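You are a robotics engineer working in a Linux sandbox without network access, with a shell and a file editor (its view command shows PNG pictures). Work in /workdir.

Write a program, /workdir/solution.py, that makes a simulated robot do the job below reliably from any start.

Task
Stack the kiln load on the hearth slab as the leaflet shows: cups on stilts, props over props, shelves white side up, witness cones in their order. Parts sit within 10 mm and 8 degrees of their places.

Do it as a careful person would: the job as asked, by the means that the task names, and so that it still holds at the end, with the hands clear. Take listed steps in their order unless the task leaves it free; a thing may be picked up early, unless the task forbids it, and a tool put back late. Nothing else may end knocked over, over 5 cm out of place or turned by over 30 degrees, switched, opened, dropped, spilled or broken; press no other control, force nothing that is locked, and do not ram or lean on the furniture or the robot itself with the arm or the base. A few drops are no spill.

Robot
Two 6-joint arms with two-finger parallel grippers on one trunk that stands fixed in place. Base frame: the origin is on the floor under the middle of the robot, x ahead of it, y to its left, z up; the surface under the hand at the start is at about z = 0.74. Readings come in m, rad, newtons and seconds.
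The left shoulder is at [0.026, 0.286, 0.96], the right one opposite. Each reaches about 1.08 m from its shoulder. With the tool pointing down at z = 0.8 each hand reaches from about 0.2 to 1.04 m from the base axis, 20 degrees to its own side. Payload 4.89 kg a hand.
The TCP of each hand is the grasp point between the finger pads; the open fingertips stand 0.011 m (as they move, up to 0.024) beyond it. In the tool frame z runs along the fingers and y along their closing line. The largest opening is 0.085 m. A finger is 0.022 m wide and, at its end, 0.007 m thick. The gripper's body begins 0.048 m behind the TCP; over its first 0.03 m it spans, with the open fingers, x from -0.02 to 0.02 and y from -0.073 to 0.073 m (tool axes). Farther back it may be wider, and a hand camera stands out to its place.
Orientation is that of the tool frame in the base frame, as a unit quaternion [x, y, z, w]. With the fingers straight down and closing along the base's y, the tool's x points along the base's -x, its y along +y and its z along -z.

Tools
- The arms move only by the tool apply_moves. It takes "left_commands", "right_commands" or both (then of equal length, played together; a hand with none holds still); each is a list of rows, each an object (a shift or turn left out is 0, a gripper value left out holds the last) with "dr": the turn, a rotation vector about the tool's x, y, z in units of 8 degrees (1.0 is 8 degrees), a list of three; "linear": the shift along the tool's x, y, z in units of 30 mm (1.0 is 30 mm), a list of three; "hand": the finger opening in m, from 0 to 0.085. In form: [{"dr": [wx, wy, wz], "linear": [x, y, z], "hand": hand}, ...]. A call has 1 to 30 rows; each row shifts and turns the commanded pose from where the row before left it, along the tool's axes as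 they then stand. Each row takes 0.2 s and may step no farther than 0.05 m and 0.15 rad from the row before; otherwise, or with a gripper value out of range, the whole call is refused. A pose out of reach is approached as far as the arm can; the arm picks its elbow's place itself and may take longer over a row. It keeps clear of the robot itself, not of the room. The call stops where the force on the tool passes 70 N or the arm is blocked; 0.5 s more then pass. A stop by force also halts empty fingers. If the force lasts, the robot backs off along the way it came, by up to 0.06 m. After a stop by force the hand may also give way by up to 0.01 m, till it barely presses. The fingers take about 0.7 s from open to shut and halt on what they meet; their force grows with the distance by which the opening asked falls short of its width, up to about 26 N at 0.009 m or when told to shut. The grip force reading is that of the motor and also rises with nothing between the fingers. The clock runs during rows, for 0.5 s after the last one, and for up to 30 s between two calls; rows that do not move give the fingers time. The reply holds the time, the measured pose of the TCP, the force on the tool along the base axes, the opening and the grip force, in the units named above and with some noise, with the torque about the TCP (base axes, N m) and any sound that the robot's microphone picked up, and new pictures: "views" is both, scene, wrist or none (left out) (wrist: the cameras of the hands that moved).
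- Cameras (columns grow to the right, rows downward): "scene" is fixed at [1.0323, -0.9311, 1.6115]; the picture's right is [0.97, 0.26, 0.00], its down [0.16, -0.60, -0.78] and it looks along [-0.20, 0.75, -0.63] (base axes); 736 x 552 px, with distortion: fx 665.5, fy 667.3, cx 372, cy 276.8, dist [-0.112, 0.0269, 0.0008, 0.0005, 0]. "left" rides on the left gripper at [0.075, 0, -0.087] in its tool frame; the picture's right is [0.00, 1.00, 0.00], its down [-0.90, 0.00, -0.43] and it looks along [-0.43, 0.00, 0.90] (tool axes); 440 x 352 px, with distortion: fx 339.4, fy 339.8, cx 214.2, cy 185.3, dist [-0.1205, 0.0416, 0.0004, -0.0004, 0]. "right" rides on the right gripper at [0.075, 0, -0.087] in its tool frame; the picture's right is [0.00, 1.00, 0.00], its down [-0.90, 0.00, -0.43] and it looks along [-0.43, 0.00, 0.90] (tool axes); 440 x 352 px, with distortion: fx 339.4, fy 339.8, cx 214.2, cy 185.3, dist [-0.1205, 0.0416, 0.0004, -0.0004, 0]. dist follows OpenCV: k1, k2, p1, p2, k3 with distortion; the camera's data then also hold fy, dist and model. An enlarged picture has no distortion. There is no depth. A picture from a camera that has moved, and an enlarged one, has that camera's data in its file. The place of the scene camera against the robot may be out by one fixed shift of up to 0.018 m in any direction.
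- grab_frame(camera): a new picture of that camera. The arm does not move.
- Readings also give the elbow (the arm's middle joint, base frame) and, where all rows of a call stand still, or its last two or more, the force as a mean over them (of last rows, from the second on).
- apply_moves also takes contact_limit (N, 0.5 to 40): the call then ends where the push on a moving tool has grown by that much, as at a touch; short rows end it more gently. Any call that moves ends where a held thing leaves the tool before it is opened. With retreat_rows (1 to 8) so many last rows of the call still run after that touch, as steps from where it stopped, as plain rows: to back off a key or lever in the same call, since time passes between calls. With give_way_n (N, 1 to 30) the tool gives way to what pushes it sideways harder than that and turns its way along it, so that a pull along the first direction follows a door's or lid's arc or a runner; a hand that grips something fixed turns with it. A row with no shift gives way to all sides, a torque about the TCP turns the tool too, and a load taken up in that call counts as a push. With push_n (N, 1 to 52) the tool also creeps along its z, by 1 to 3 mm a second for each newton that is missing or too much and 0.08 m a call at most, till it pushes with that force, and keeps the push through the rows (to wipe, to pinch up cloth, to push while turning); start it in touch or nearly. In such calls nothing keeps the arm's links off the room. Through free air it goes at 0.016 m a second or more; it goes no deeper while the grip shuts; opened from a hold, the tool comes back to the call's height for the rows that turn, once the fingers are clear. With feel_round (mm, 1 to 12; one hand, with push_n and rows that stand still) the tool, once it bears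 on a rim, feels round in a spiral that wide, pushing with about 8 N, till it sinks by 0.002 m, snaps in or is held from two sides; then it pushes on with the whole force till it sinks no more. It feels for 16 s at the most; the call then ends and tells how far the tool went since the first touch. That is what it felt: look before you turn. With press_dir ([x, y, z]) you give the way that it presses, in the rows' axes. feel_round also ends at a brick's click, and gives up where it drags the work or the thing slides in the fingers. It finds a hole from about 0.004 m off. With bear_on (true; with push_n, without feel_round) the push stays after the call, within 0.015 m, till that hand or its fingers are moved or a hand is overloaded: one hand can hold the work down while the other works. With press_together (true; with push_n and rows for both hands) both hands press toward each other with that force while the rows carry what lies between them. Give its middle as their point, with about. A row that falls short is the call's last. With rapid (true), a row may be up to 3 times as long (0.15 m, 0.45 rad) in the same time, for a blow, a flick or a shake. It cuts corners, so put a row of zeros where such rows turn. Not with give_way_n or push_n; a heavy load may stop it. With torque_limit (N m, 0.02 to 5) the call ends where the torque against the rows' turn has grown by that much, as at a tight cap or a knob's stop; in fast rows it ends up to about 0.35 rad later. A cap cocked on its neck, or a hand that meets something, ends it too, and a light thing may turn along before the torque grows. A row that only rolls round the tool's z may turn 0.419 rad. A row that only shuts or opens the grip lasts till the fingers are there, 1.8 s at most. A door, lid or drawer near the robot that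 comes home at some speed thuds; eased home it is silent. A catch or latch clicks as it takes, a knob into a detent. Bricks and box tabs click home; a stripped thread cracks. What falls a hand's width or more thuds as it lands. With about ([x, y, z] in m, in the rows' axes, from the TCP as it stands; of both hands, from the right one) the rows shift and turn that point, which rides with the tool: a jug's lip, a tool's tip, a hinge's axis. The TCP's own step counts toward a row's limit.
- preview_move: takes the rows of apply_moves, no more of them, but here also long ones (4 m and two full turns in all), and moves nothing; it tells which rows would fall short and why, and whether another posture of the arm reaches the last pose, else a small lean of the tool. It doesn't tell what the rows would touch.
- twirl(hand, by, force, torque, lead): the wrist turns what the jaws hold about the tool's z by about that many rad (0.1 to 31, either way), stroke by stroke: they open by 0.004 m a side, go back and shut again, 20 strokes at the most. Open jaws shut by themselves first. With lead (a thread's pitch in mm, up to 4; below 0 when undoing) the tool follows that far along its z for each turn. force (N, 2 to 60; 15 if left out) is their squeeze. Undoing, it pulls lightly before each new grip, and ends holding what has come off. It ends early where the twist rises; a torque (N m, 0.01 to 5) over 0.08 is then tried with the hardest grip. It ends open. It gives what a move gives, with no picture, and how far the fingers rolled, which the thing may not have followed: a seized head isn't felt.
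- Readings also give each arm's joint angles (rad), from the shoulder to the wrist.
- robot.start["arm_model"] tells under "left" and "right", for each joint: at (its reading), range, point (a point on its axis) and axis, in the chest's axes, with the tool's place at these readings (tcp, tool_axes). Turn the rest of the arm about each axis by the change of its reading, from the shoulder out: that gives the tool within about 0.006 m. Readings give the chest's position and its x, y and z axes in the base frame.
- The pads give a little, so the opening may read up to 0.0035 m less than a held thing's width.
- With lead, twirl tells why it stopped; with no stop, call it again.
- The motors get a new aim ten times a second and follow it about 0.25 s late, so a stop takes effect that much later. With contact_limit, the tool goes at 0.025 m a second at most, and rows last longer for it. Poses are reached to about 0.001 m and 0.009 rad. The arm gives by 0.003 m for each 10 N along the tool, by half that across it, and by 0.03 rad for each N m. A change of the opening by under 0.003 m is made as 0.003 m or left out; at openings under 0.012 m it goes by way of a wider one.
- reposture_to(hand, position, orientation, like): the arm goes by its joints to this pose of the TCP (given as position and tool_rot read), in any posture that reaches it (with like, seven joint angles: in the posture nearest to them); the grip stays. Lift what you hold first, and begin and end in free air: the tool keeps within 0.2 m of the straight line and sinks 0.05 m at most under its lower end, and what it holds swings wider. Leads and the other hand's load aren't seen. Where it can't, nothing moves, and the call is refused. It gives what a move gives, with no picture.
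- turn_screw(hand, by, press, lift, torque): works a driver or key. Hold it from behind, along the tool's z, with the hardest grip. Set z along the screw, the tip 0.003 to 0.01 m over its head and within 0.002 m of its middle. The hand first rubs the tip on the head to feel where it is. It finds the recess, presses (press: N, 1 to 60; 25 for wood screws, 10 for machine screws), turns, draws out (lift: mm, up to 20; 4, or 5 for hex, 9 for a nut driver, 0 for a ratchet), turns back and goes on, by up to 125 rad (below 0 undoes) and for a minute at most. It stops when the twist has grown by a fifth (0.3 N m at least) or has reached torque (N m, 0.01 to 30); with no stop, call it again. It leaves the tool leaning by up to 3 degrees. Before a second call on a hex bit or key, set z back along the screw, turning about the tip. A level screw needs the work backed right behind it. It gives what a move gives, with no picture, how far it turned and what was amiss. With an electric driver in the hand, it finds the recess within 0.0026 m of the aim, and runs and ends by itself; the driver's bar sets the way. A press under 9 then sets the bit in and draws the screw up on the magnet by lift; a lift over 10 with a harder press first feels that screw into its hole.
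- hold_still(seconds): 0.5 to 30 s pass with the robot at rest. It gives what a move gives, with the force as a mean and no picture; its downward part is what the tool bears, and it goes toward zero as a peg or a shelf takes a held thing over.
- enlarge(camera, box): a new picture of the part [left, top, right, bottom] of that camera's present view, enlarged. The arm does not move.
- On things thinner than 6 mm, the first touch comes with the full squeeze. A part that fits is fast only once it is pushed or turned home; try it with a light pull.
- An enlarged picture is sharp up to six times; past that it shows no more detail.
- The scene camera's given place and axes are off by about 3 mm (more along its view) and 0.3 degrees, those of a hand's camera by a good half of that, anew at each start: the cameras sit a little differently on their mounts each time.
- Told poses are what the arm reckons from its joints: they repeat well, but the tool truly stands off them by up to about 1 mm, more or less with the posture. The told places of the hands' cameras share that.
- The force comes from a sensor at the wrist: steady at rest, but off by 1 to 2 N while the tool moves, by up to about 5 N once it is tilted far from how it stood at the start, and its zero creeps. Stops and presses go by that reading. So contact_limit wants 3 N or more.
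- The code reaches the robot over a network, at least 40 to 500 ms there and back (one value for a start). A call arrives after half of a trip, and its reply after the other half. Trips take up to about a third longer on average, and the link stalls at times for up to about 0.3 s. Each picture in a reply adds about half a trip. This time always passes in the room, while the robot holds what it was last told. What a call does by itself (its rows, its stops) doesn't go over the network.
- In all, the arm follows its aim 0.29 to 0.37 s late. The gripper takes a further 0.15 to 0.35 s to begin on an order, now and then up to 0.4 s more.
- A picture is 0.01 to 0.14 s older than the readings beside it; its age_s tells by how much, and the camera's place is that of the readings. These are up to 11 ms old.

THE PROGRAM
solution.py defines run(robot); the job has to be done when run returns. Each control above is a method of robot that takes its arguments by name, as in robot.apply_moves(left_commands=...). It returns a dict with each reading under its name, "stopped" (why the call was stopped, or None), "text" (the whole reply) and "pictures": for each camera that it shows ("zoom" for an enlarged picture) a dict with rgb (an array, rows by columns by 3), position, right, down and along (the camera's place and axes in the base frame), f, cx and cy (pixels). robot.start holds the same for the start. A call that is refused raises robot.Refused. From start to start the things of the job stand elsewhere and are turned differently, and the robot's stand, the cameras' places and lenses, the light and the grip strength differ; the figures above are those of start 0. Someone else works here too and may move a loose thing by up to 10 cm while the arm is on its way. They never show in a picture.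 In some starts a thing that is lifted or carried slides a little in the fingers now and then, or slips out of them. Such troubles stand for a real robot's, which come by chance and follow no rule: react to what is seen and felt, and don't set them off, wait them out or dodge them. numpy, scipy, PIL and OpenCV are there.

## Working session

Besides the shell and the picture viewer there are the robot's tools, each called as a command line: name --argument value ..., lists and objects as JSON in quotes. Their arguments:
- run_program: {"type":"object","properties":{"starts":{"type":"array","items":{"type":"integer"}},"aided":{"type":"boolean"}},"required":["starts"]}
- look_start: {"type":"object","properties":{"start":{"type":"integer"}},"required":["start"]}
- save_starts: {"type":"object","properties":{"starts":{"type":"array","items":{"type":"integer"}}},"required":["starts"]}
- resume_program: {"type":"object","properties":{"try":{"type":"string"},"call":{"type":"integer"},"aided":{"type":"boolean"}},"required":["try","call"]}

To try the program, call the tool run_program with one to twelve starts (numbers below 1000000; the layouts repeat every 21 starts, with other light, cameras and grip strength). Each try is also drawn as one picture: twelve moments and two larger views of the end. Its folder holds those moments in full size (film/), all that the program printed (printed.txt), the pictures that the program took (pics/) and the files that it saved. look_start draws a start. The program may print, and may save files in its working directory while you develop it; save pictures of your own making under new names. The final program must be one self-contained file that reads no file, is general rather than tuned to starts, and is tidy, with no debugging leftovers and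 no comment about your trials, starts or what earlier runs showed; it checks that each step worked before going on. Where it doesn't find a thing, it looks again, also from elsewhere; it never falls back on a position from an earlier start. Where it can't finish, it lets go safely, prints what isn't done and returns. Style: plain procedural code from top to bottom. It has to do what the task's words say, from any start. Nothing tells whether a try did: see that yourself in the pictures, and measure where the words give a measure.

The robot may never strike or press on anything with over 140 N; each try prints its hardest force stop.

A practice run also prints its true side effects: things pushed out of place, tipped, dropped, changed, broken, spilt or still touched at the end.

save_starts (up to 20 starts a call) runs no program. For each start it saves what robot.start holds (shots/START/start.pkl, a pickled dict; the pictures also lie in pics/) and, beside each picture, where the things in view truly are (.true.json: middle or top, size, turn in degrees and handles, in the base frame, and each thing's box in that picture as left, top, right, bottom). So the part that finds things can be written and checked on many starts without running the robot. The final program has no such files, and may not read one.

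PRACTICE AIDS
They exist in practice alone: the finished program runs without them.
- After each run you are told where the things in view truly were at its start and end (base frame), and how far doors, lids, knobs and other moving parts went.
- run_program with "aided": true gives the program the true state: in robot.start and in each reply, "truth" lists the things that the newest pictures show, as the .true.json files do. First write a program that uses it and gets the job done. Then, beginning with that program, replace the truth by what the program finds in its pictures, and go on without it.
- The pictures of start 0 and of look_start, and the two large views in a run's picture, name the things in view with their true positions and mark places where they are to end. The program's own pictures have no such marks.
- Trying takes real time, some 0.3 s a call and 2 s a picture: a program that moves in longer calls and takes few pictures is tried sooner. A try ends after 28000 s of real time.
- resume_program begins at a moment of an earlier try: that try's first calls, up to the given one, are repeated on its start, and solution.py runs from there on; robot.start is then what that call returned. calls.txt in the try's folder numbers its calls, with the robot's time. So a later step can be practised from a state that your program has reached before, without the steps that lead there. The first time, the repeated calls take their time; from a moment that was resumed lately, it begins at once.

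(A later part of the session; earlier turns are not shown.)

```bash
cd /workdir && cat src/z_top.py src/a_arm.py src/z_dev.py
```

```text
def topple(name, lean=1.0):
    """practice: lets a part fall over on a free spot"""
    spot = next(free_spots(state['places'][name][0]))
    plan = best_plan(name, (spot, np.eye(3)), state['places'])
    plan = approach(plan)
    take(plan)
    hand = plan['hand']
    for k in range(200):
        R = pointing(LUCK.uniform(-1, 2.5), LUCK.choice([-1, 1]) * lean)
        R = R @ about(2, 0)
        p = spot + 0.05 * UP
        q, ok = inverse(hand, p, R)
        part = joined(p, R, *state['held'][hand][1:])
        if ok and part[1][2, 2] < np.cos(0.75) and arm_gap(hand, q, hand_balls(hand), obstacles(hand)) > 0.008:
            break
    travel(hand, q)
    set_grip(hand, open_width(name))
    get_clear()


def stack():
    for name in TOPPLE:
        print('TOPPLE', name)
        if not attempt(topple, name):
            break
        for k in range(5):
            try:
                if state['held']:
                    put_aside(next(iter(state['held'])))
                elif unseen():
                    take_stock()
                elif not upright(state['places'][name][1]):
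                    plan = plan_aside(name)
                    print('plan', plan['cost'], plan.get('hand'), 'stance' in plan and 'tilt %.0f' % np.degrees(np.arccos(-plan['stance'][1][2, 2] * 0.99999)))
                    plan = approach(plan)
                    take(plan)
                    set_down(plan['hand'], plan['goal'])
            except Exception as e:
                print('Trouble', e, '' if isinstance(e, RuntimeError) else traceback.format_exc())
                attempt(get_clear)
        if name not in state['places'] or not upright(state['places'][name][1]):
            print('LEFT', name)
            state['places'].setdefault(name, state['lost'][name])


TOPPLE = ['yellow cone', 'first tall prop', 'pink cone', 'first short prop', 'purple cone']
from itertools import islice, product

import cv2
import numpy as np
from scipy.spatial.transform import Rotation

UP = np.array([0.0, 0.0, 1.0])
TABLE = 0.74
HANDS = ('right', 'left')

# Everything that the program knows while it runs.
state = {}
chance = np.random.default_rng(0)


# ---------------------------------------------------------------- geometry

def unit(v):
    v = np.asarray(v, float)
    return v / np.linalg.norm(v, axis=-1, keepdims=True)


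def about(axis, angle):
    """Rotation matrices about the x, y or z axis (0, 1, 2)."""
    angle = np.asarray(angle, float)
    i, j = (axis + 1) % 3, (axis + 2) % 3
    R = np.zeros(angle.shape + (3, 3))
    R[..., axis, axis] = 1
    R[..., i, i] = R[..., j, j] = np.cos(angle)
    R[..., j, i], R[..., i, j] = np.sin(angle), -np.sin(angle)
    return R


def turn_vector(R):
    return Rotation.from_matrix(R).as_rotvec()


def turn_matrix(v):
    return Rotation.from_rotvec(v).as_matrix()


def heading(v):
    return np.arctan2(v[..., 1], v[..., 0])


def wrap(angle, period=2 * np.pi):
    return (angle + period / 2) % period - period / 2


def pointing(yaw, tilt=0.0):
    """The tool with a level closing line, tilted from straight down toward the heading yaw."""
    return about(2, yaw) @ about(1, np.pi - np.asarray(tilt))


def carried(p, R, points):
    """Points of a frame (or of each of many frames) in the base frame."""
    return np.asarray(p)[..., None, :] + points @ np.swapaxes(R, -1, -2)


# ---------------------------------------------------------------- the arms

SHOULDER = np.array([0.06, -0.42, 0.96])
UPPER_ARM, FOREARM, SIDE_STEP, WRIST, HAND_LENGTH = 0.425, 0.392, 0.134, 0.100, 0.242
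JOINT_RANGE = np.array([[-2.9, 2.9], [-1.6, 1.9], [0.2, 2.7], [-1.08, 4.68], [-2.88, 2.88], [-2.98, 2.98]])
CAMERA_PLACE = np.array([0.075, 0.0, -0.087])
CAMERA_LEAN = np.radians(25.4)
WIDEST = 0.085
FRAME, BORDER = np.array([440, 352]), 20


def mirror(hand):
    return np.array([1.0, 1.0 if hand == 'right' else -1.0, 1.0])


def inverse(hand, p, R, flipped=False):
    """Joint angles for tool poses, and whether each is in reach. The left arm mirrors the right."""
    m = mirror(hand)
    x, z = R[..., 0] * m, R[..., 2] * m
    w = p * m - HAND_LENGTH * z - SHOULDER
    pan = heading(w) - np.arcsin(np.clip(SIDE_STEP / np.hypot(w[..., 0], w[..., 1]), -1, 1))
    x, z, w = (np.einsum('...ji,...j->...i', about(2, pan), v) for v in (x, z, w))
    side = np.where(flipped, -1.0, 1.0)
    bend = side * np.arccos(np.clip(z[..., 1], -1, 1))
    pitch = np.arctan2(-side * z[..., 0], -side * z[..., 2])
    c, s = np.cos(pitch), np.sin(pitch)
    roll = np.arctan2(np.sin(bend) * x[..., 1] + np.cos(bend) * (s * x[..., 0] + c * x[..., 2]),
                      s * x[..., 2] - c * x[..., 0])
    out, up = w[..., 0] - WRIST * c, w[..., 2] + WRIST * s
    elbow = np.arccos(np.clip((out ** 2 + up ** 2 - UPPER_ARM ** 2 - FOREARM ** 2)
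                              / (2 * UPPER_ARM * FOREARM), -1, 1))
    lift = np.arctan2(out, up) - np.arctan2(FOREARM * np.sin(elbow), UPPER_ARM + FOREARM * np.cos(elbow))
    wrist = wrap(lift + elbow - pitch - 1.8) + 1.8
    q = np.stack([pan, lift, elbow, wrist, bend, roll], -1)
    in_range = ((q >= JOINT_RANGE[:, 0]) & (q <= JOINT_RANGE[:, 1])).all(-1)
    # Folded far back, the wrist would bring the fingers' linkage or the camera against the forearm.
    fold = np.minimum(2.88 - 0.32 * np.cos(side * roll - 1.15) ** 2, 2.38 + 0.45 * (side * roll + 0.72) ** 2)
    return q, in_range & (np.abs(bend) > 0.2) & (np.abs(bend) < fold)


def forward(hand, q):
    """Tool position and axes for joint angles, and balls (centres, radii) that cover the arm."""
    q = np.asarray(q, float)
    pan = about(2, q[..., 0])
    upper = pan @ about(1, q[..., 1])
    fore = upper @ about(1, q[..., 2])
    wrist = fore @ about(1, -q[..., 3])
    R = wrist @ about(0, -q[..., 4]) @ about(1, q[..., 5]) @ np.array([[-1, 0, 0], [0, 0, 1], [0, 1, 0.0]])
    side = pan[..., 1]
    elbow = SHOULDER + UPPER_ARM * upper[..., 2]
    first = elbow + FOREARM * fore[..., 2]
    second = first + SIDE_STEP * side
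    third = second + WRIST * wrist[..., 0]
    balls = [(elbow + d * side, 0.068) for d in (0.035, 0.09, 0.15)]
    balls += [(elbow + 0.138 * side - d * upper[..., 2], 0.06) for d in (0.1, 0.2)]
    balls += [(elbow + 0.007 * side + 0.03 * k * fore[..., 2], radius)
              for k, radius in enumerate([0.044, 0.05, 0.056, 0.061, 0.061] + [0.042] * 9, -1)]
    balls += [(elbow - 0.017 * side + d * fore[..., 2], 0.05) for d in (0.305, 0.335)]
    balls += [(first + d * side, 0.052) for d in (-0.025, 0.02, 0.07)]
    balls += [(second + d * wrist[..., 0], 0.05) for d in (-0.025, 0.015, 0.055)]
    m = mirror(hand)
    return ((third + HAND_LENGTH * R[..., 2]) * m, R * m[:, None] * m,
            np.stack([b[0] for b in balls], -2) * m, np.array([b[1] for b in balls]))


def fingertip(width):
    """How far the fingertips stand beyond the TCP at this opening."""
    return np.sqrt(0.0575 ** 2 - (width / 2 - 0.0055) ** 2) - 0.033


def gripper_balls(width):
    """Balls (x, y, z, radius; tool frame) that cover the hand. The first 42 are the fingers' ends."""
    tip, half = fingertip(width), width / 2
    balls = []
    for s in (-1, 1):
        balls += [(x, s * (half + 0.0035), tip - d, 0.0035)
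                  for x in (-0.0078, 0, 0.0078) for d in (0.0032, 0.011, 0.019, 0.027, 0.034)]
        balls += [(x, s * (half + 0.008), tip - d, 0.006) for x in (-0.004, 0.004) for d in (0.012, 0.022, 0.033)]
    for s in (-1, 1):
        inner, root = np.array([half + 0.008, tip - 0.045]), np.array([0.013, -0.0775])
        outer, crank = np.array([half + 0.024, tip - 0.051]), np.array([0.055 + 0.19 * half, -0.064 - 0.5 * half])
        for share in (0, 0.3, 0.6):
            y, z = inner + share * (root - inner)
            balls += [(x, s * y, z, 0.009) for x in (-0.011, 0.011)]
        for share in (0, 0.25, 0.5, 0.75, 1):
            y, z = outer + share * (crank - outer)
            balls += [(x, s * y, z, 0.008) for x in (-0.006, 0.006)]
        balls += [(0, s * 0.01, -0.068, 0.022), (0, s * 0.027, -0.088, 0.023)]
        balls += [(-0.044, s * 0.01, z, 0.018) for z in (-0.093, -0.115)]
    balls += [(0, 0, z, 0.044) for z in (-0.12, -0.145, -0.175)]
    balls += [(0, 0, z, 0.049) for z in (-0.205, -0.24, -0.272)]
    balls += [(0.08, 0, -0.102, 0.027), (0.05, 0, -0.118, 0.014)]
    return np.array(balls)


# ---------------------------------------------------------------- keeping clear

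def solid(centre, R, half, round_=False, margin=0.025):
    """A box, or a cylinder about its z, that the robot passes no nearer than the margin."""
    return {'centre': np.asarray(centre, float), 'R': R, 'half': np.asarray(half, float),
            'round': round_, 'margin': margin}


def distance(body, points):
    local = np.abs((points - body['centre']) @ body['R'])
    if body['round']:
        d = np.stack([np.hypot(local[..., 0], local[..., 1]), local[..., 2]], -1) - body['half'][1:]
    else:
        d = local - body['half']
    return np.sqrt((np.maximum(d, 0) ** 2).sum(-1)) + np.minimum(d.max(-1), 0)


def gaps(points, radii, bodies, enough=0.04):
    """For each set of balls, the smallest distance to each of the bodies (at most enough)."""
    least = np.full(points.shape[:-2] + (len(bodies),), enough)
    sets = points.reshape(-1, *points.shape[-2:])
    low, high = sets.min(0), sets.max(0)
    middle, spread = (low + high) / 2, np.linalg.norm(high - low, axis=-1) / 2 + radii
    for k, body in enumerate(bodies):
        near = distance(body, middle) - spread < enough
        if near.any():
            least[..., k] = np.minimum(enough, (distance(body, points[..., near, :]) - radii[near]).min(-1))
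    return least


def arm_balls(hand, q, tool):
    p, R, centres, radii = forward(hand, q)
    return np.concatenate([carried(p, R, tool[:, :3]), centres], -2), np.concatenate([tool[:, 3], radii])


def arm_gap(hand, q, tool, bodies):
    return gaps(*arm_balls(hand, q, tool), bodies).min(-1)


def other(hand):
    return HANDS[hand == HANDS[0]]


def other_arm(hand, q=None):
    """Coarse bodies for the arm that does not move."""
    ends = np.array([[0, y, z, 0.055] for y in (-0.035, 0.035) for z in (-0.02, -0.08)]
                    + [[0.05, 0, -0.1, 0.06]] + [[0, 0, z, 0.055] for z in (-0.15, -0.21, -0.27)])
    centres, radii = arm_balls(other(hand), joints(other(hand)) if q is None else q, ends)
    return [solid(c, np.eye(3), [r + 0.005] * 3, True) for c, r in zip(centres, radii)]


def between(a, b, step=0.012):
    """Joint angles on the way from a to b, about a step of the hand apart."""
    travel = np.abs(b - a) @ [0.9, 0.9, 0.6, 0.3, 0.25, 0.12]
    return np.linspace(a, b, int(travel / step) + 2)


def shifted(hand, q, shift):
    p, R = forward(hand, q)[:2]
    return inverse(hand, p + shift, R, q[4] < 0)


def find_way(hand, start, goal, tool, bodies):
    """Joint angles to pass through: straight if that is free, else over the top or round.

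    The way comes no nearer to a body than its margin, or than one of the way's ends already is.
    """
    ends = gaps(*arm_balls(hand, np.array([start, goal]), tool), bodies)
    if ends[1].min() <= 0:
        return None
    allowed = np.minimum([body['margin'] for body in bodies], ends.min(0) - 0.002)

    def free(a, b):
        return bool((gaps(*arm_balls(hand, between(a, b), tool), bodies) >= allowed).all())

    def detours(q):
        home = unit((SHOULDER * mirror(hand) - forward(hand, q)[0]) * [1, 1, 0])
        inward = mirror(hand) * [0, 1, 0]
        found = [(0.0, [])]
        for up, back, aside in ((0.03, 0, 0), (0.06, 0, 0), (0.1, 0, 0), (0.15, 0, 0), (0.22, 0, 0), (0.3, 0, 0),
                                (0.04, 0.05, 0), (0.1, 0.08, 0), (0, 0.1, 0), (0.03, 0.18, 0), (0.17, 0.15, 0),
                                (0.25, 0.25, 0), (0, 0, 0.06), (0.05, 0, 0.06), (0.12, 0, 0.08), (0.1, 0.1, 0.1)):
            via, ok = shifted(hand, q, up * UP + back * home + aside * inward)
            if ok and np.abs(via - q).max() < 1.5 and free(q, via):
                found.append((up + back + aside, [via]))
        return found

    if free(start, goal):
        return [start, goal]
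    outs, backs = detours(start), detours(goal)
    options = sorted(((a + b, [start] + out, back + [goal]) for a, out in outs for b, back in backs),
                     key=lambda option: option[0])
    for _, out, back in options[1:]:
        if free(out[-1], back[0]):
            return out + back
    for _ in range(300):
        _, out, back = options[chance.integers(len(options))]
        via = (out[-1] + back[0]) / 2 + chance.normal(0, 1, 6) * [0.2, 0.3, 0.3, 0.5, 0.3, 0.5]
        via = np.clip(via, JOINT_RANGE[:, 0], JOINT_RANGE[:, 1])
        if via[4] * goal[4] > 0.1 and free(out[-1], via) and free(via, back[0]):
            return out + [via] + back
    return None


# ---------------------------------------------------------------- moving

def noted(reply):
    state['reply'] = reply
    return reply


def reading(hand, name):
    return np.array(state['reply'][hand + '_' + name])


def pose(hand):
    return reading(hand, 'position'), Rotation.from_quat(reading(hand, 'tool_rot')).as_matrix()


def joints(hand):
    return np.delete(reading(hand, 'joint angles'), 2)


def opening(hand):
    return float(np.clip(reading(hand, 'opening'), 0, WIDEST))


def rows_between(p, R, p1, R1, step=0.048, turn=0.145):
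    w = turn_vector(R.T @ R1)
    n = int(max(np.linalg.norm(p1 - p) / step, np.linalg.norm(w) / turn)) + 1
    return [{'linear': list((R @ turn_matrix(w * i / n)).T @ (p1 - p) / n / 0.03),
             'dr': list(w / n / np.radians(8))} for i in range(n)]


def send(hand, rows, views=None, **options):
    """Plays the rows, in as many calls as it takes. A call that is stopped is the last."""
    for i in range(0, len(rows), 30):
        if views and i + 30 >= len(rows):
            options['views'] = views
        reply = noted(state['robot'].apply_moves(**{hand + '_commands': rows[i:i + 30]}, **options))
        if reply['stopped']:
            break
    return reply


def straight(hand, p, R=None, step=0.02, **options):
    now = pose(hand)
    return send(hand, rows_between(*now, p, now[1] if R is None else R, step), **options)


def follow(hand, way, pace=1.0, width=None, **options):
    """Moves through the joint angles of a way, easing into each corner."""
    rows, (p, R) = [], pose(hand)
    for a, b in zip(way[:-1], way[1:]):
        points, axes = forward(hand, np.linspace(a, b, 21))[:2]
        length = 20 * np.linalg.norm(np.diff(points, axis=0), axis=1).max()
        turn = 20 * np.linalg.norm(turn_vector(np.swapaxes(axes[:-1], 1, 2) @ axes[1:]), axis=1).max()
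        n = int(max(length / 0.044, turn / 0.135, np.abs(b - a).max() / 0.2) / pace) + 1
        shares = np.r_[0.35, np.arange(1, n), n - 0.35, n] / n if n > 1 else np.array([0.5, 1.0])
        for p1, R1 in zip(*forward(hand, a + shares[:, None] * (b - a))[:2]):
            rows += rows_between(p, R, p1, R1)
            p, R = p1, R1
    if width is not None:
        rows[0]['hand'] = width
    return send(hand, rows, **options)


import pickle, time, copy, traceback, zlib, base64
RESUME = None
import sys
DROP, DROP_SHARE, DROPPED, LUCK = (), 0.5, [], np.random.default_rng()
np.set_printoptions(precision=1, suppress=True, linewidth=200)
LOG = []


class Proxy:
    def __init__(self, robot):
        self.robot, self.start, self.Refused = robot, robot.start, robot.Refused
        if not LOG:
            self.log(robot.start, 'start')

    def log(self, reply, name):
        LOG.append({k: (v if k != 'pictures' else sorted(v)) for k, v in reply.items() if k not in ('arm_model',)})
        LOG[-1]['call'] = name
        LOG[-1]['state'] = copy.deepcopy({k: v for k, v in state.items() if k not in ('robot', 'reply')})
        odd = [l for l in reply.get('text', '').split('\n') if 'leant' in l or 'sound' in l.lower() or 'heard' in l.lower()]
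        if odd or reply.get('stopped') and 'as much as was asked' not in reply['stopped']:
            print('   !! call', len(LOG) - 1, reply.get('stopped'), odd)

    def __getattr__(self, name):
        def call(**k):
            hand = next((h for h in state.get('held', {}) if h + '_commands' in k), None)
            drop = False
            if DROP and hand and 'contact_limit' not in k and sys._getframe(2).f_code.co_name == 'follow':
                part, rows = state['held'][hand][0], k[hand + '_commands']
                if any(w in part for w in DROP) and part not in DROPPED and len(rows) > 6:
                    DROPPED.append(part)
                    if LUCK.random() < DROP_SHARE:
                        drop, n = True, LUCK.integers(0, len(rows) - 1)
                        rows = rows[:n + 3]
                        rows[n] = dict(rows[n], hand=min(0.085, opening(hand) + 0.012))
                        k[hand + '_commands'] = rows
            reply = getattr(self.robot, name)(**k)
            if drop:
                reply = dict(reply, stopped='TEST DROP ' + part)
            self.log(reply, name)
            return reply
        return call


_run, _print = run, print


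DBG = []


def print(*a):
    DBG.append(' '.join(['[%d]' % (len(LOG) - 1)] + [str(x) for x in a]))


def run(robot):
    try:
        if robot.start['t'] > 1 and RESUME:
            state.update(pickle.loads(zlib.decompress(base64.b64decode(RESUME))), robot=Proxy(robot))
            noted(robot.start)
            stack()
            finish()
        else:
            _run(Proxy(robot))
    except Exception:
        print('CRASH', traceback.format_exc())
    finally:
        try:
            Proxy(robot).grab_frame(camera='scene')
        except Exception:
            pass
        pickle.dump(LOG, open('log.pkl', 'wb'))
        print('cpu', round(time.process_time(), 1))
        open('dbg.txt', 'w').write('\n'.join(DBG) + '\n')
        _print('\n'.join([l[:110] for l in DBG if ('Trouble' in l or 'CRASH' in l) and 'TEST' not in l][:4] + [DBG[-2][-200:]]))
```

```bash
cd /workdir && cat src/b_sight.py src/c_world.py
```

```text
# ---------------------------------------------------------------- shapes

def ring(radius, z, n=36, at=(0.0, 0.0)):
    """A regular polygon, anticlockwise from above, with a corner toward +y."""
    angle = np.pi / 2 + 2 * np.pi * np.arange(n) / n
    return np.stack([at[0] + radius * np.cos(angle), at[1] + radius * np.sin(angle), np.full(n, z)], -1)


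def oblong(x, y, z):
    return np.array([[x, y, z], [-x, y, z], [-x, -y, z], [x, -y, z]])


def shape(levels, marks=(), folds=0):
    """A convex body on z = 0, the outlines on its faces, and how many turns of it look alike (0: all)."""
    corners = np.concatenate(levels)
    height, radius = corners[:, 2].max(), np.hypot(corners[:, 0], corners[:, 1]).max()
    return {'corners': corners, 'marks': list(marks), 'folds': folds,
            'rough': np.concatenate([level[::max(1, len(level) // 12)] for level in (levels[0], levels[-1])]),
            'height': height, 'radius': radius, 'size': max(radius, height / 2)}


def block_shape(x, y, height, marks=(), folds=1):
    low, high = oblong(x, y, 0), oblong(x, y, height)
    faces = [high, low[::-1]] + [np.array([low[i - 1], low[i], high[i], high[i - 1]]) for i in range(4)]
    return shape([low, high], faces + list(marks), folds)


def prop_shape(height):
    return shape([ring(0.0122, 0), ring(0.013, 0.001), ring(0.013, height - 0.001), ring(0.0122, height)],
                 [ring(0.0126, height), ring(0.006, height), ring(0.0126, 0)[::-1], ring(0.006, 0)[::-1]])


PROP_SPOTS = [(0.0, 0.0605), (-0.06, -0.06), (0.06, -0.06)]
STILT_SPOTS = [(-0.0435, 0.0075), (0.0435, 0.0075)]
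SOCKETS = [(-0.027, 0.0), (0.0, 0.0), (0.027, 0.0)]
CONE_FOOT, CONE_TOP, SOCKET, SOCKET_DEPTH = 0.00924, 0.0048, 0.0103, 0.0095
PINS = ring(0.0136, 0.011, 3)
SHAPES = {
    'slab': block_shape(0.09, 0.09, 0.03, [ring(0.0146, 0.03, at=spot) for spot in PROP_SPOTS]),
    'stilt': shape([ring(0.017, 0), ring(0.017, 0.009)], [ring(0.017, 0.009)], 3),
    'cup': shape([ring(0.0205, 0), ring(0.0223, 0.005), ring(0.0237, 0.012), ring(0.0247, 0.025),
                  ring(0.0247, 0.0405), ring(0.0237, 0.042)], [ring(0.0214, 0.041)]),
    'tall prop': prop_shape(0.065),
    'short prop': prop_shape(0.05),
    'shelf': block_shape(0.08, 0.08, 0.009, folds=4),
    'holder': block_shape(0.043, 0.0135, 0.0125, [ring(SOCKET, 0.0125, 3, spot) for spot in SOCKETS]),
    'cone': shape([ring(CONE_FOOT, 0, 3), ring(CONE_FOOT, 0.0095, 3), ring(CONE_TOP, 0.0398, 3)],
                  [ring(CONE_TOP, 0.0398, 3)], 3),
    'dish': shape([ring(0.0226, 0), ring(0.0268, 0.006), ring(0.0285, 0.013), ring(0.0292, 0.0198),
                   ring(0.0282, 0.0213)], [ring(0.0258, 0.0203)]),
    'rack': block_shape(0.056, 0.0625, 0.044, folds=2),
    'leaflet': block_shape(0.21, 0.15, 0.002),
}
RACK_SLOTS = [np.array([x, 0.0, 0.086]) for x in (-0.024, 0.024)]
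SHAPES['rack']['pieces'] = [(block_shape(0.0045, 0.08, 0.001), 'sand', slot + 0.079 * UP) for slot in RACK_SLOTS]

# Hue (degrees), saturation and brightness, each from and to, once the table is made a plain grey of 1,
# and the usual hue and saturation.
COLOURS = {
    'terracotta': (8, 29, 0.25, 9, 0, 9, 23, 0.53), 'tan': (29, 44, 0.3, 9, 0, 9, 35, 0.42),
    'yellow': (42, 68, 0.3, 9, 0, 9, 49, 0.58), 'green': (80, 170, 0.14, 9, 0, 9, 130, 0.22),
    'blue': (195, 232, 0.25, 9, 0, 9, 216, 0.38), 'purple': (240, 295, 0.17, 9, 0, 9, 261, 0.44),
    'pink': (315, 367, 0.17, 9, 0, 9, 346, 0.38), 'cream': (22, 58, 0.11, 0.44, 1.1, 9, 37, 0.26),
    'sand': (22, 58, 0.2, 0.6, 1.15, 9, 37, 0.35), 'white': (0, 360, -9, 0.16, 1.2, 9, 0, 0),
    'paper': (0, 360, -9, 0.25, 1.2, 9, 0, 0), 'black': (0, 360, -9, 9, -9, 0.5, 0, 0),
    'grey': (0, 360, -9, 0.38, 0.4, 1.45, 0, 0),
}


# ---------------------------------------------------------------- pictures

def project(picture, points):
    local = (points - picture['eye']) @ picture['axes']
    return picture['f'] * local[..., :2] / np.maximum(local[..., 2:], 0.005) + picture['centre']


def on_level(picture, pixels, z):
    """Where the rays through these pixels meet the height z."""
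    flat = (np.asarray(pixels, float) - picture['centre']) / picture['f']
    rays = np.concatenate([flat, np.ones_like(flat[..., :1])], -1) @ picture['axes'].T
    return picture['eye'] + rays * ((z - picture['eye'][2]) / np.minimum(rays[..., 2], -1e-3))[..., None]


def sampled(image, pixels):
    count = pixels.size // 2
    flat = np.zeros((count // 256 + 1, 256, 2), np.float32)
    flat.reshape(-1, 2)[:count] = np.clip(pixels, -9999, 9999).reshape(-1, 2)
    values = cv2.remap(image, flat, None, cv2.INTER_LINEAR, borderMode=cv2.BORDER_CONSTANT)
    return values.reshape(-1, *image.shape[2:])[:count].reshape(pixels.shape[:-1] + image.shape[2:])


def paint(mask, picture, points, value, grow=0):
    """Fills the outline of a convex body."""
    hull = cv2.convexHull(np.round(np.clip(project(picture, points), -9999, 9999) * 8).astype(np.int32))
    cv2.fillConvexPoly(mask, hull, value, shift=3)
    if grow >= 1:
        cv2.polylines(mask, [hull], True, value, min(200, 2 * int(grow)), shift=3)


def paint_balls(mask, picture, centres, radii, value):
    depths = (centres - picture['eye']) @ picture['axes'][:, 2]
    for pixel, radius, depth in zip(project(picture, centres), radii, depths):
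        if depth > radius + 0.005 and np.abs(pixel).max() < 9999:
            cv2.circle(mask, (int(pixel[0]), int(pixel[1])), int(picture['f'] * radius / depth) + 1, value, -1)


def finger_ends(width):
    """The corners of the two fingers' ends (tool frame)."""
    tip = fingertip(width)
    side = [(0.0, tip), (0.0075, tip), (0.0135, tip - 0.008), (0.0135, tip - 0.04), (0.0, tip - 0.04)]
    return [np.array([[x, s * (width / 2 + y), z] for x in (-0.011, 0.011) for y, z in side]) for s in (-1, 1)]


def hide_robot(picture):
    for hand in HANDS:
        p, R = pose(hand)
        balls = gripper_balls(opening(hand))[42:]
        if hand == picture['camera']:
            balls = balls[balls[:, 2] > -0.066]
        else:
            paint_balls(picture['free'], picture, *forward(hand, joints(hand))[2:], 0)
        paint_balls(picture['free'], picture, carried(p, R, balls[:, :3]), balls[:, 3] + 0.002, 0)
        for corners in finger_ends(opening(hand)):
            points = carried(p, R, corners)
            depth = ((points - picture['eye']) @ picture['axes'][:, 2]).min()
            if depth > 0.02:
                paint(picture['free'], picture, points, 0, 0.002 * picture['f'] / depth)


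def table_colour(picture):
    """The colour of the bare table in a picture, or None where too little of it shows."""
    pixels = np.stack(np.mgrid[:picture['free'].shape[1]:4, :picture['free'].shape[0]:4], -1)
    points = on_level(picture, pixels, TABLE)
    rgb = sampled(picture['rgb'], pixels)
    bare = (sampled(picture['free'], pixels) > 0) & on_table(points) & (rgb.min(-1) > 0.6 * rgb.max(-1))
    rgb = rgb[bare & ~hidden(picture['eye'], points + 0.001 * UP, thing_bodies())]
    if len(rgb) < 300:
        return None
    grey = rgb.mean(1)
    return np.median(rgb[np.abs(grey / np.percentile(grey, 40) - 1) < 0.15], axis=0)


def remount(picture):
    """Corrects the told place of a picture's camera by what is known of its mount."""
    tool, mount = picture['tool'][1], state['mount'][picture['camera']]
    picture['eye'] = picture['told'][0] + tool @ mount[:3]
    picture['axes'] = turn_matrix(tool @ mount[3:]) @ picture['told'][1]


def prepared(raw, camera):
    """A picture without distortion, with the mask of what the robot itself leaves free."""
    rgb = raw['rgb'].astype(np.float32)
    inside = np.ones(rgb.shape[:2], np.uint8)
    centre = np.array([raw['cx'], raw['cy']], float)
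    whole = raw.get('dist') is not None and np.any(raw['dist'])
    if whole:
        lens = np.array([[raw['f'], 0, raw['cx']], [0, raw.get('fy', raw['f']), raw['cy']], [0, 0, 1]])
        centre += BORDER
        plain = np.array([[raw['f'], 0, centre[0]], [0, raw['f'], centre[1]], [0, 0, 1]])
        size = (rgb.shape[1] + 2 * BORDER, rgb.shape[0] + 2 * BORDER)
        maps = cv2.initUndistortRectifyMap(lens, np.array(raw['dist']), None, plain, size, cv2.CV_32FC1)
        rgb = np.clip(cv2.remap(rgb, *maps, cv2.INTER_CUBIC, borderMode=cv2.BORDER_REPLICATE), 0, 255)
        inside = cv2.remap(inside, *maps, cv2.INTER_NEAREST)
    picture = {'camera': camera, 'rgb': rgb, 'f': float(raw['f']), 'centre': centre, 'tool': pose(camera),
               'told': (np.array(raw['position']), np.array([raw['right'], raw['down'], raw['along']]).T),
               'inside': inside, 'free': inside.copy(), 'maps': {}}
    remount(picture)
    hide_robot(picture)
    grey = table_colour(picture) if whole else None
    if grey is not None:
        state['grey'][camera] = grey
    if whole:
        state['lens'][camera] = {key: picture[key] for key in ('eye', 'axes', 'f', 'centre', 'tool')}
    smooth = cv2.GaussianBlur(rgb, (0, 0), 0.6)
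    picture['plain'], picture['burnt'] = smooth / np.float32(state['grey'][camera]), smooth > 247
    log = np.log(rgb + 25)
    light = log.mean(-1, keepdims=True)
    picture['tones'] = cv2.GaussianBlur(np.concatenate([light, 1.5 * (log - light)], -1), (0, 0), 0.7)
    return picture


def shades(picture, colour):
    """Each pixel's hue, saturation and brightness. Burnt-out channels are guessed as if it had that colour."""
    plain = picture['plain'].copy()
    some = picture['burnt'].any(-1)
    seen, burnt = plain[some], picture['burnt'][some]
    usual = cv2.cvtColor(np.float32([[[*COLOURS[colour][6:], 1]]]), cv2.COLOR_HSV2RGB)[0]
    count = burnt.sum(1, keepdims=True)
    light = (seen * ~burnt).sum(1, keepdims=True) / ((usual * ~burnt).sum(1, keepdims=True) + 1e-9)
    guess = np.maximum(seen * (0.85 + 0.15 * count), np.where(light < 2.2, light * usual, 0))
    plain[some] = np.where(count == 3, 2.0, np.where(burnt, guess, seen))
    return np.moveaxis(cv2.cvtColor(plain, cv2.COLOR_RGB2HSV), -1, 0)


def colour_map(picture, colour):
    """How well each pixel has the colour, from 0 to 1."""
    if colour == 'print' and colour not in picture['maps']:
        def closed(image, size):
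            return cv2.morphologyEx(image, cv2.MORPH_CLOSE, np.ones((size, size), np.uint8))
        paper = colour_map(picture, 'paper')
        light = picture['tones'][..., 0]
        ink = np.clip((closed(light, 7) - light) / 0.06 - 0.5, 0, 1) * closed(paper, 15)
        ink = closed(np.clip(8 * cv2.blur(ink, (9, 9)) - 0.6, 0, 1), 41)
        ink = np.maximum(ink, cv2.dilate(ink, np.ones((13, 13), np.uint8)) * paper)
        picture['maps'][colour] = cv2.blur(ink, (9, 9))
    if colour not in picture['maps']:
        def band(x, low, high, soft):
            return np.clip(np.minimum(x - low, high - x) / soft + 0.5, 0, 1)
        first, last, dull, rich, dark, bright = COLOURS[colour][:6]
        hue, saturation, value = shades(picture, colour)
        found = band(saturation, dull, rich, 0.08) * band(value, dark, bright, 0.2)
        if last - first < 360:
            found *= band(wrap(hue - (first + last) / 2, 360), (first - last) / 2, (last - first) / 2, 4)
        picture['maps'][colour] = found.astype(np.float32)
    return picture['maps'][colour]


def hidden(eye, points, bodies):
    """Which points have one of the bodies, taken as a box, between them and the eye."""
    covered = np.zeros(points.shape[:-1], bool)
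    for body in bodies:
        start, rays = (eye - body['centre']) @ body['R'], (points - eye) @ body['R'] + 1e-9
        half = body['half'] * ([0.9, 0.9, 1] if body['round'] else 1)
        a, b = (-half - start) / rays, (half - start) / rays
        enter, leave = np.minimum(a, b).max(-1), np.maximum(a, b).min(-1)
        covered |= (enter < leave) & (enter < 0.99) & (leave > 0)
    return covered


# ---------------------------------------------------------------- finding shapes by their colour

COMPASS = ring(1, 0, 16)[:, :2]


def likeness(form, colour, p, R, picture, bodies, blur):
    """For poses of a shape: how much more of the colour lies within its outline than round it, and how much shows."""
    corners = carried(p, R, form['rough'])
    pixels = project(picture, corners)
    middle = pixels.mean(-2, keepdims=True)
    rim = np.take_along_axis(pixels, (pixels @ COMPASS.T).argmax(-2)[..., None], -2)
    sides, n = np.roll(rim, -1, -2) - rim, 3 if form['radius'] < 0.1 else 7
    spokes = np.concatenate([rim + share * sides for share in (np.arange(n) + 0.5) / n], -2) - middle
    lengths = np.tile(np.linalg.norm(sides, axis=-1), n) + 1e-3
    normals = np.concatenate([sides] * n, -2)[..., ::-1] * [1, -1] / lengths[..., None]
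    inner = middle + spokes * (1 - blur) - 0.7 * normals
    outer = middle + spokes * (1 + blur) + 2 * normals
    weights = lengths / lengths.sum(-1, keepdims=True) * sampled(picture['free'], inner)
    image = colour_map(picture, colour)
    around = np.where(sampled(picture['free'], outer) > 0, sampled(image, outer), 0.25)
    found = 0.65 * sampled(image, inner) + 0.35 * sampled(image, middle + spokes * 0.5) - 0.8 * around
    shown = weights.sum(-1)
    probes = (corners[..., ::max(1, corners.shape[-2] // 8), :] * 2 + corners.mean(-2, keepdims=True)) / 3
    return (found * weights).sum(-1) / (shown + 1e-6), shown * (1 - hidden(picture['eye'], probes, bodies).mean(-1))


def support(form, colour, p, R, pictures, bodies, blur=0.1, doubt=0.3):
    """The likeness over all the pictures, with that of any pieces that go with the shape. Doubt lowers it for
    poses that no picture shows well."""
    total, weight = 0.0, doubt
    for picture in pictures:
        found, shown = likeness(form, colour, p, R, picture, bodies, blur)
        total, weight = total + found * shown ** 3, weight + shown ** 3
    pieces = [support(piece, tint, p + R @ at, R, pictures, bodies, 6 * blur - 0.1)
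              for piece, tint, at in form.get('pieces', ())]
    return np.mean([total / weight] + pieces, axis=0)


def likeliest(form, colour, middles, R, freedom, pictures, bodies, most):
    """Improves guesses at a shape's middle and axes by trial, as far as they are free to shift and turn."""
    middle, size, tries = form['rough'].mean(0), form['size'], 16 * np.count_nonzero(freedom)
    for reach in (0.3, 0.25, 0.2, 0.15, 0.1, 0.07, 0.05, 0.03, 0.02, 0.0):
        scores = support(form, colour, middles - R @ middle, R, pictures, bodies, min(0.2, 0.03 + reach))
        best = []
        while len(best) < most + 40 * reach and scores.max() > -9:
            k = scores.argmax()
            best.append((middles[k], R[k], scores[k]))
            scores[np.linalg.norm(middles - middles[k], axis=1) < 0.4 * size + 0.007] = -9
        jolts = chance.normal(0, reach, (len(best) * tries, 6)) * freedom * chance.uniform(0, 1.3, (len(best) * tries, 6))
        jolts[::tries] = 0
        middles = np.repeat([guess[0] for guess in best], tries, axis=0) + size * jolts[:, :3]
        R = turn_matrix(jolts[:, 3:]) @ np.repeat([guess[1] for guess in best], tries, axis=0)
    return [(at - axes @ middle, axes) for at, axes, score in best if score > 0.1]


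def coloured(picture, colour):
    return np.argwhere(colour_map(picture, colour) * picture['free'] > 0.6)[:, ::-1]


def search(form, colour, pictures, bodies, most=6, lean=np.eye(3), turns=(-np.pi, np.pi)):
    """The likeliest poses of a shape that rests on the table, leaning like that."""
    heights = (form['rough'] @ lean.T)[:, 2]
    level = TABLE + heights.mean() - heights.min()
    spots = np.concatenate([on_level(picture, coloured(picture, colour), level)[:, :2] for picture in pictures])
    spots = np.unique(np.round(spots[on_table(spots)] / 0.005), axis=0) * 0.005
    if len(spots) == 0:
        return []
    count = min(6000, 6 * len(spots))
    middles = np.c_[chance.permutation(spots)[np.arange(count) % len(spots)], np.full(count, level)]
    R = about(2, chance.uniform(*turns, count)) @ lean
    return likeliest(form, colour, middles, R, [0.8, 0.8, 0, 0, 0, np.ptp(turns) / 3], pictures, bodies, most)


def search_anyhow(form, colour, pictures, bodies, most=5):
    """The likeliest poses of a shape that may lie anyhow, on the table or on other things."""
    spots = np.concatenate([on_level(picture, pixels, TABLE + height) for picture in pictures
                            for pixels in [chance.permutation(coloured(picture, colour))[:6000]]
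                            for height in np.arange(0.004, 0.2, 0.007)])
    spots = np.unique(np.round(spots[on_table(spots)] / 0.005), axis=0) * 0.005
    for body in bodies:
        spots = spots[distance(body, spots) > 0.002]
    if len(spots) == 0:
        return []
    total, views = 0.0, 0.6
    for picture in pictures:
        pixels, image = project(picture, spots), colour_map(picture, colour)
        reach = 1.3 * form['size'] * picture['f'] / np.linalg.norm(spots - picture['eye'], axis=1)
        around = sampled(image, pixels[:, None] + reach[:, None, None] * COMPASS[::2]).mean(1)
        shown = sampled(picture['free'], pixels) * ~hidden(picture['eye'], spots, bodies)
        total, views = total + shown * (sampled(image, pixels) - 0.6 * around), views + shown
    middles = np.repeat(spots[np.argsort(-total / views)[:600]], 16, axis=0)
    R = Rotation.from_quat(chance.normal(size=(len(middles), 4))).as_matrix()
    R[::8] = about(2, chance.uniform(-np.pi, np.pi, len(R) // 8))
    return likeliest(form, colour, middles, R, [0.6, 0.6, 0.6, 1.5, 1.5, 1.5], pictures, bodies, most)


# ---------------------------------------------------------------- fitting shapes to edges

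def edge_points(form, p, R, picture):
    """Points (the body's frame) on the edges that show, their normals in the picture, and which are outline."""
    corners = form['corners']
    pixels = project(picture, carried(p, R, corners))
    loops = [corners[cv2.convexHull(pixels.astype(np.float32), returnPoints=False)[:, 0]]]
    eye = (picture['eye'] - p) @ R
    loops += [loop for loop in form['marks']
              if unit(eye - loop[0]) @ unit(np.cross(loop[1] - loop[0], loop[2] - loop[1])) > 0.2]
    spacing = max(2.5, min(np.ptp(pixels, axis=0).max(), 440) / 40)
    points, normals, outer = [], [], []
    for k, loop in enumerate(loops):
        loop = np.concatenate([loop, loop[:1]])
        path = project(picture, carried(p, R, loop))
        steps = np.diff(path, axis=0)
        lengths = np.maximum(np.linalg.norm(steps, axis=1), 1e-6)
        run = np.r_[0, np.cumsum(lengths)]
        n = int(np.clip(run[-1] / spacing, 6, 600))
        along = (np.arange(n) + 0.5) * run[-1] / n
        i = np.searchsorted(run, along) - 1
        depths = np.maximum((carried(p, R, loop) - picture['eye']) @ picture['axes'][:, 2], 0.005)
        share = (along - run[i]) / lengths[i]
        share = share * depths[i] / (share * depths[i] + (1 - share) * depths[i + 1])
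        points.append(loop[i] + share[:, None] * (loop[i + 1] - loop[i]))
        turning = np.sign(np.sum(path[:-1, 0] * path[1:, 1] - path[1:, 0] * path[:-1, 1]))
        normals.append(turning * steps[i, ::-1] * [1, -1] / lengths[i, None])
        outer.append(np.full(n, k == 0))
    return np.concatenate(points), np.concatenate(normals), np.concatenate(outer)


def edge_offsets(picture, pixels, normals, spread, outer, colour):
    """How far along each normal the nearest clear edge lies, how clear it is (0 to 1), and which points show."""
    reach = int(2.5 * spread) + 2
    offsets = np.arange(-reach, reach + 1.0)
    lines = pixels[:, None] + offsets[:, None] * normals[:, None]
    tangents = normals[:, None, ::-1] * [1, -1]
    tones = sum(sampled(picture['tones'], lines + k * tangents) for k in (-1, 0, 1)) / 3
    free = sampled(picture['free'], lines)
    slope = np.linalg.norm(tones[:, 2:] - tones[:, :-2], axis=-1) / 2
    peak = (slope[:, 1:-1] >= slope[:, :-2]) & (slope[:, 1:-1] >= slope[:, 2:]) & (free[:, :-4] * free[:, 4:] > 0)
    clear = slope[:, 1:-1] ** 2 / (slope[:, 1:-1] ** 2 + 0.04 ** 2) * peak
    liked = clear * np.exp(-0.5 * (offsets[2:-2] / spread) ** 2)
    if colour in COLOURS:
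        has = sampled(colour_map(picture, colour), lines)
        liked *= np.where(outer[:, None], 0.15 + np.clip(has[:, :-4] - has[:, 4:], 0, 1), 1)
    i, j = np.arange(len(pixels)), liked.argmax(1)
    before, here, after = slope[i, j], slope[i, j + 1], slope[i, j + 2]
    found = offsets[j + 2] + np.clip(0.5 * (after - before) / (2 * here - before - after + 1e-9), -0.5, 0.5)
    return found, clear[i, j], free[:, reach - 2:reach + 3].min(1) > 0


def edge_errors(form, colour, p, R, picture, bodies, play):
    """For a shape that is off by about the play: points on its edges, how a shift of each changes its error
    in the picture, these errors, their weights, how well each point lies on an edge, and which points show."""
    points, normals, outer = edge_points(form, p, R, picture)
    points = carried(p, R, points)
    pixels = project(picture, points)
    depth = np.maximum((points - picture['eye']) @ picture['axes'][:, 2], 0.005)
    spread = np.clip(play * picture['f'] / np.median(depth), 1.2, 40)
    found, clear, shown = edge_offsets(picture, pixels, normals, spread, outer, colour)
    shown &= ~hidden(picture['eye'], points, bodies)
    lean = -np.sum(normals * (pixels - picture['centre']), axis=1)
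    push = np.c_[picture['f'] * normals, lean] @ picture['axes'].T / depth[:, None]
    weight = clear * shown / (1 + (found / spread) ** 2) ** 2 / spread ** 2 * min(1, 60 / (shown.sum() + 1))
    near = max(1.5, 0.0003 * picture['f'] / np.median(depth))
    return points, push, found, weight, clear * shown * np.exp(-0.5 * (found / near) ** 2), shown


NARROWING = np.array([1, 1, 0.7, 0.5, 0.35, 0.25, 0.15, 0.1, 0.05, 0.05])


def fit(form, colour, p, R, pictures, slack, bodies=(), play=0.003, frame=np.eye(3)):
    """Moves a shape, which is off by about the play, onto its edges in the pictures.

    slack: how far it may shift along, and turn about, the axes of the frame. Also gives the share of
    its visible edges that were found, and the largest share of its edges that a picture shows.
    """
    p0, R0 = p, R
    stiffness = 1 / np.maximum(slack, 1e-6) ** 2
    for blur in play * NARROWING:
        H = np.diag(stiffness)
        g = -stiffness * np.r_[(p - p0) @ frame, turn_vector(R @ R0.T) @ frame]
        good, seen, visible = 0.0, 0, 0.0
        for picture in pictures:
            points, push, found, weight, hits, shown = edge_errors(form, colour, p, R, picture, bodies, blur)
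            J = np.c_[push @ frame, np.cross(points - p, push) @ frame]
            H, g = H + J.T @ (J * weight[:, None]), g + J.T @ (found * weight)
            good, seen, visible = good + hits.sum(), seen + shown.sum(), max(visible, shown.mean())
        step = np.linalg.solve(H, g)
        p, R = p + frame @ step[:3], turn_matrix(frame @ step[3:]) @ R
    return p, R, good / max(seen, 1), visible


# ---------------------------------------------------------------- the room and the things in it

BENCH = about(2, -np.pi / 4)
LEAFLET_LEAN = about(0, np.radians(62))
ON_EDGE = about(1, np.pi / 2)
# The shape and the colour of each thing.
KINDS = {
    'leaflet': ('leaflet', 'print'), 'slab': ('slab', 'cream'), 'rack': ('rack', 'tan'),
    'first shelf': ('shelf', None), 'second shelf': ('shelf', None),
    'first stilt': ('stilt', 'white'), 'second stilt': ('stilt', 'white'),
    'blue cup': ('cup', 'blue'), 'green cup': ('cup', 'green'),
    'holder': ('holder', 'terracotta'), 'dish': ('dish', 'terracotta'),
    'first tall prop': ('tall prop', 'tan'), 'second tall prop': ('tall prop', 'tan'),
    'third tall prop': ('tall prop', 'tan'),
    'first short prop': ('short prop', 'black'), 'second short prop': ('short prop', 'black'),
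    'third short prop': ('short prop', 'black'),
    'yellow cone': ('cone', 'yellow'), 'pink cone': ('cone', 'pink'), 'purple cone': ('cone', 'purple'),
}


def kind(name):
    return KINDS[name][0]


def form_of(name):
    return SHAPES[kind(name)]


def on_table(points):
    """Which points lie over the part of the table that this job takes up."""
    local = points[..., :2] @ BENCH[:2, :2]
    return (np.abs(local - [0.6, 0.53]) < [0.48, 0.41]).all(-1)


def room():
    """The table, the wall, the shelving beside the left arm, and the robot's own trunk."""
    return [solid(BENCH @ [0.9, 0.53, TABLE - 0.1], BENCH, [0.78, 0.41, 0.1], margin=0.02),
            solid(BENCH @ [0.5, 1.06, 1.2], BENCH, [1.5, 0.1, 1.2]),
            solid(BENCH @ [state['table end'] - 0.6517, 0.801, 1.0], BENCH, [0.5, 0.2, 1.0], margin=0.012),
            solid([-0.09, 0, 1.1], np.eye(3), [0.035, 0.035, 0.45], True),
            solid([-0.05, 0, 1.65], np.eye(3), [0.12, 0.13, 0.15]),
            solid([0.0, 0, 0.7], np.eye(3), [0.17, 0.53, 0.1])]


def body_of(name, p, R):
    form = form_of(name)
    half = np.abs(form['corners']).max(0) * [1, 1, 0.5]
    if form['folds'] in (0, 3):
        half[:2] = form['radius']
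    if kind(name) == 'stilt':
        half[2] += 0.002
    return dict(solid(p + R[:, 2] * half[2], R, half, form['folds'] in (0, 3), 0.02), name=name)


def thing_bodies(but=(), places=None):
    places = state['places'] if places is None else places
    return [body_of(name, *place) for name, place in places.items() if name not in but]


def screens(name):
    """The bodies that may hide a part of this thing."""
    held = [body_of(part, *joined(*pose(hand), *grip)) for hand, (part, *grip) in state['held'].items()]
    return thing_bodies([name]) + held


def obstacles(hand):
    return room() + other_arm(hand) + state['clutter'] + state['unknown'] + thing_bodies()
```

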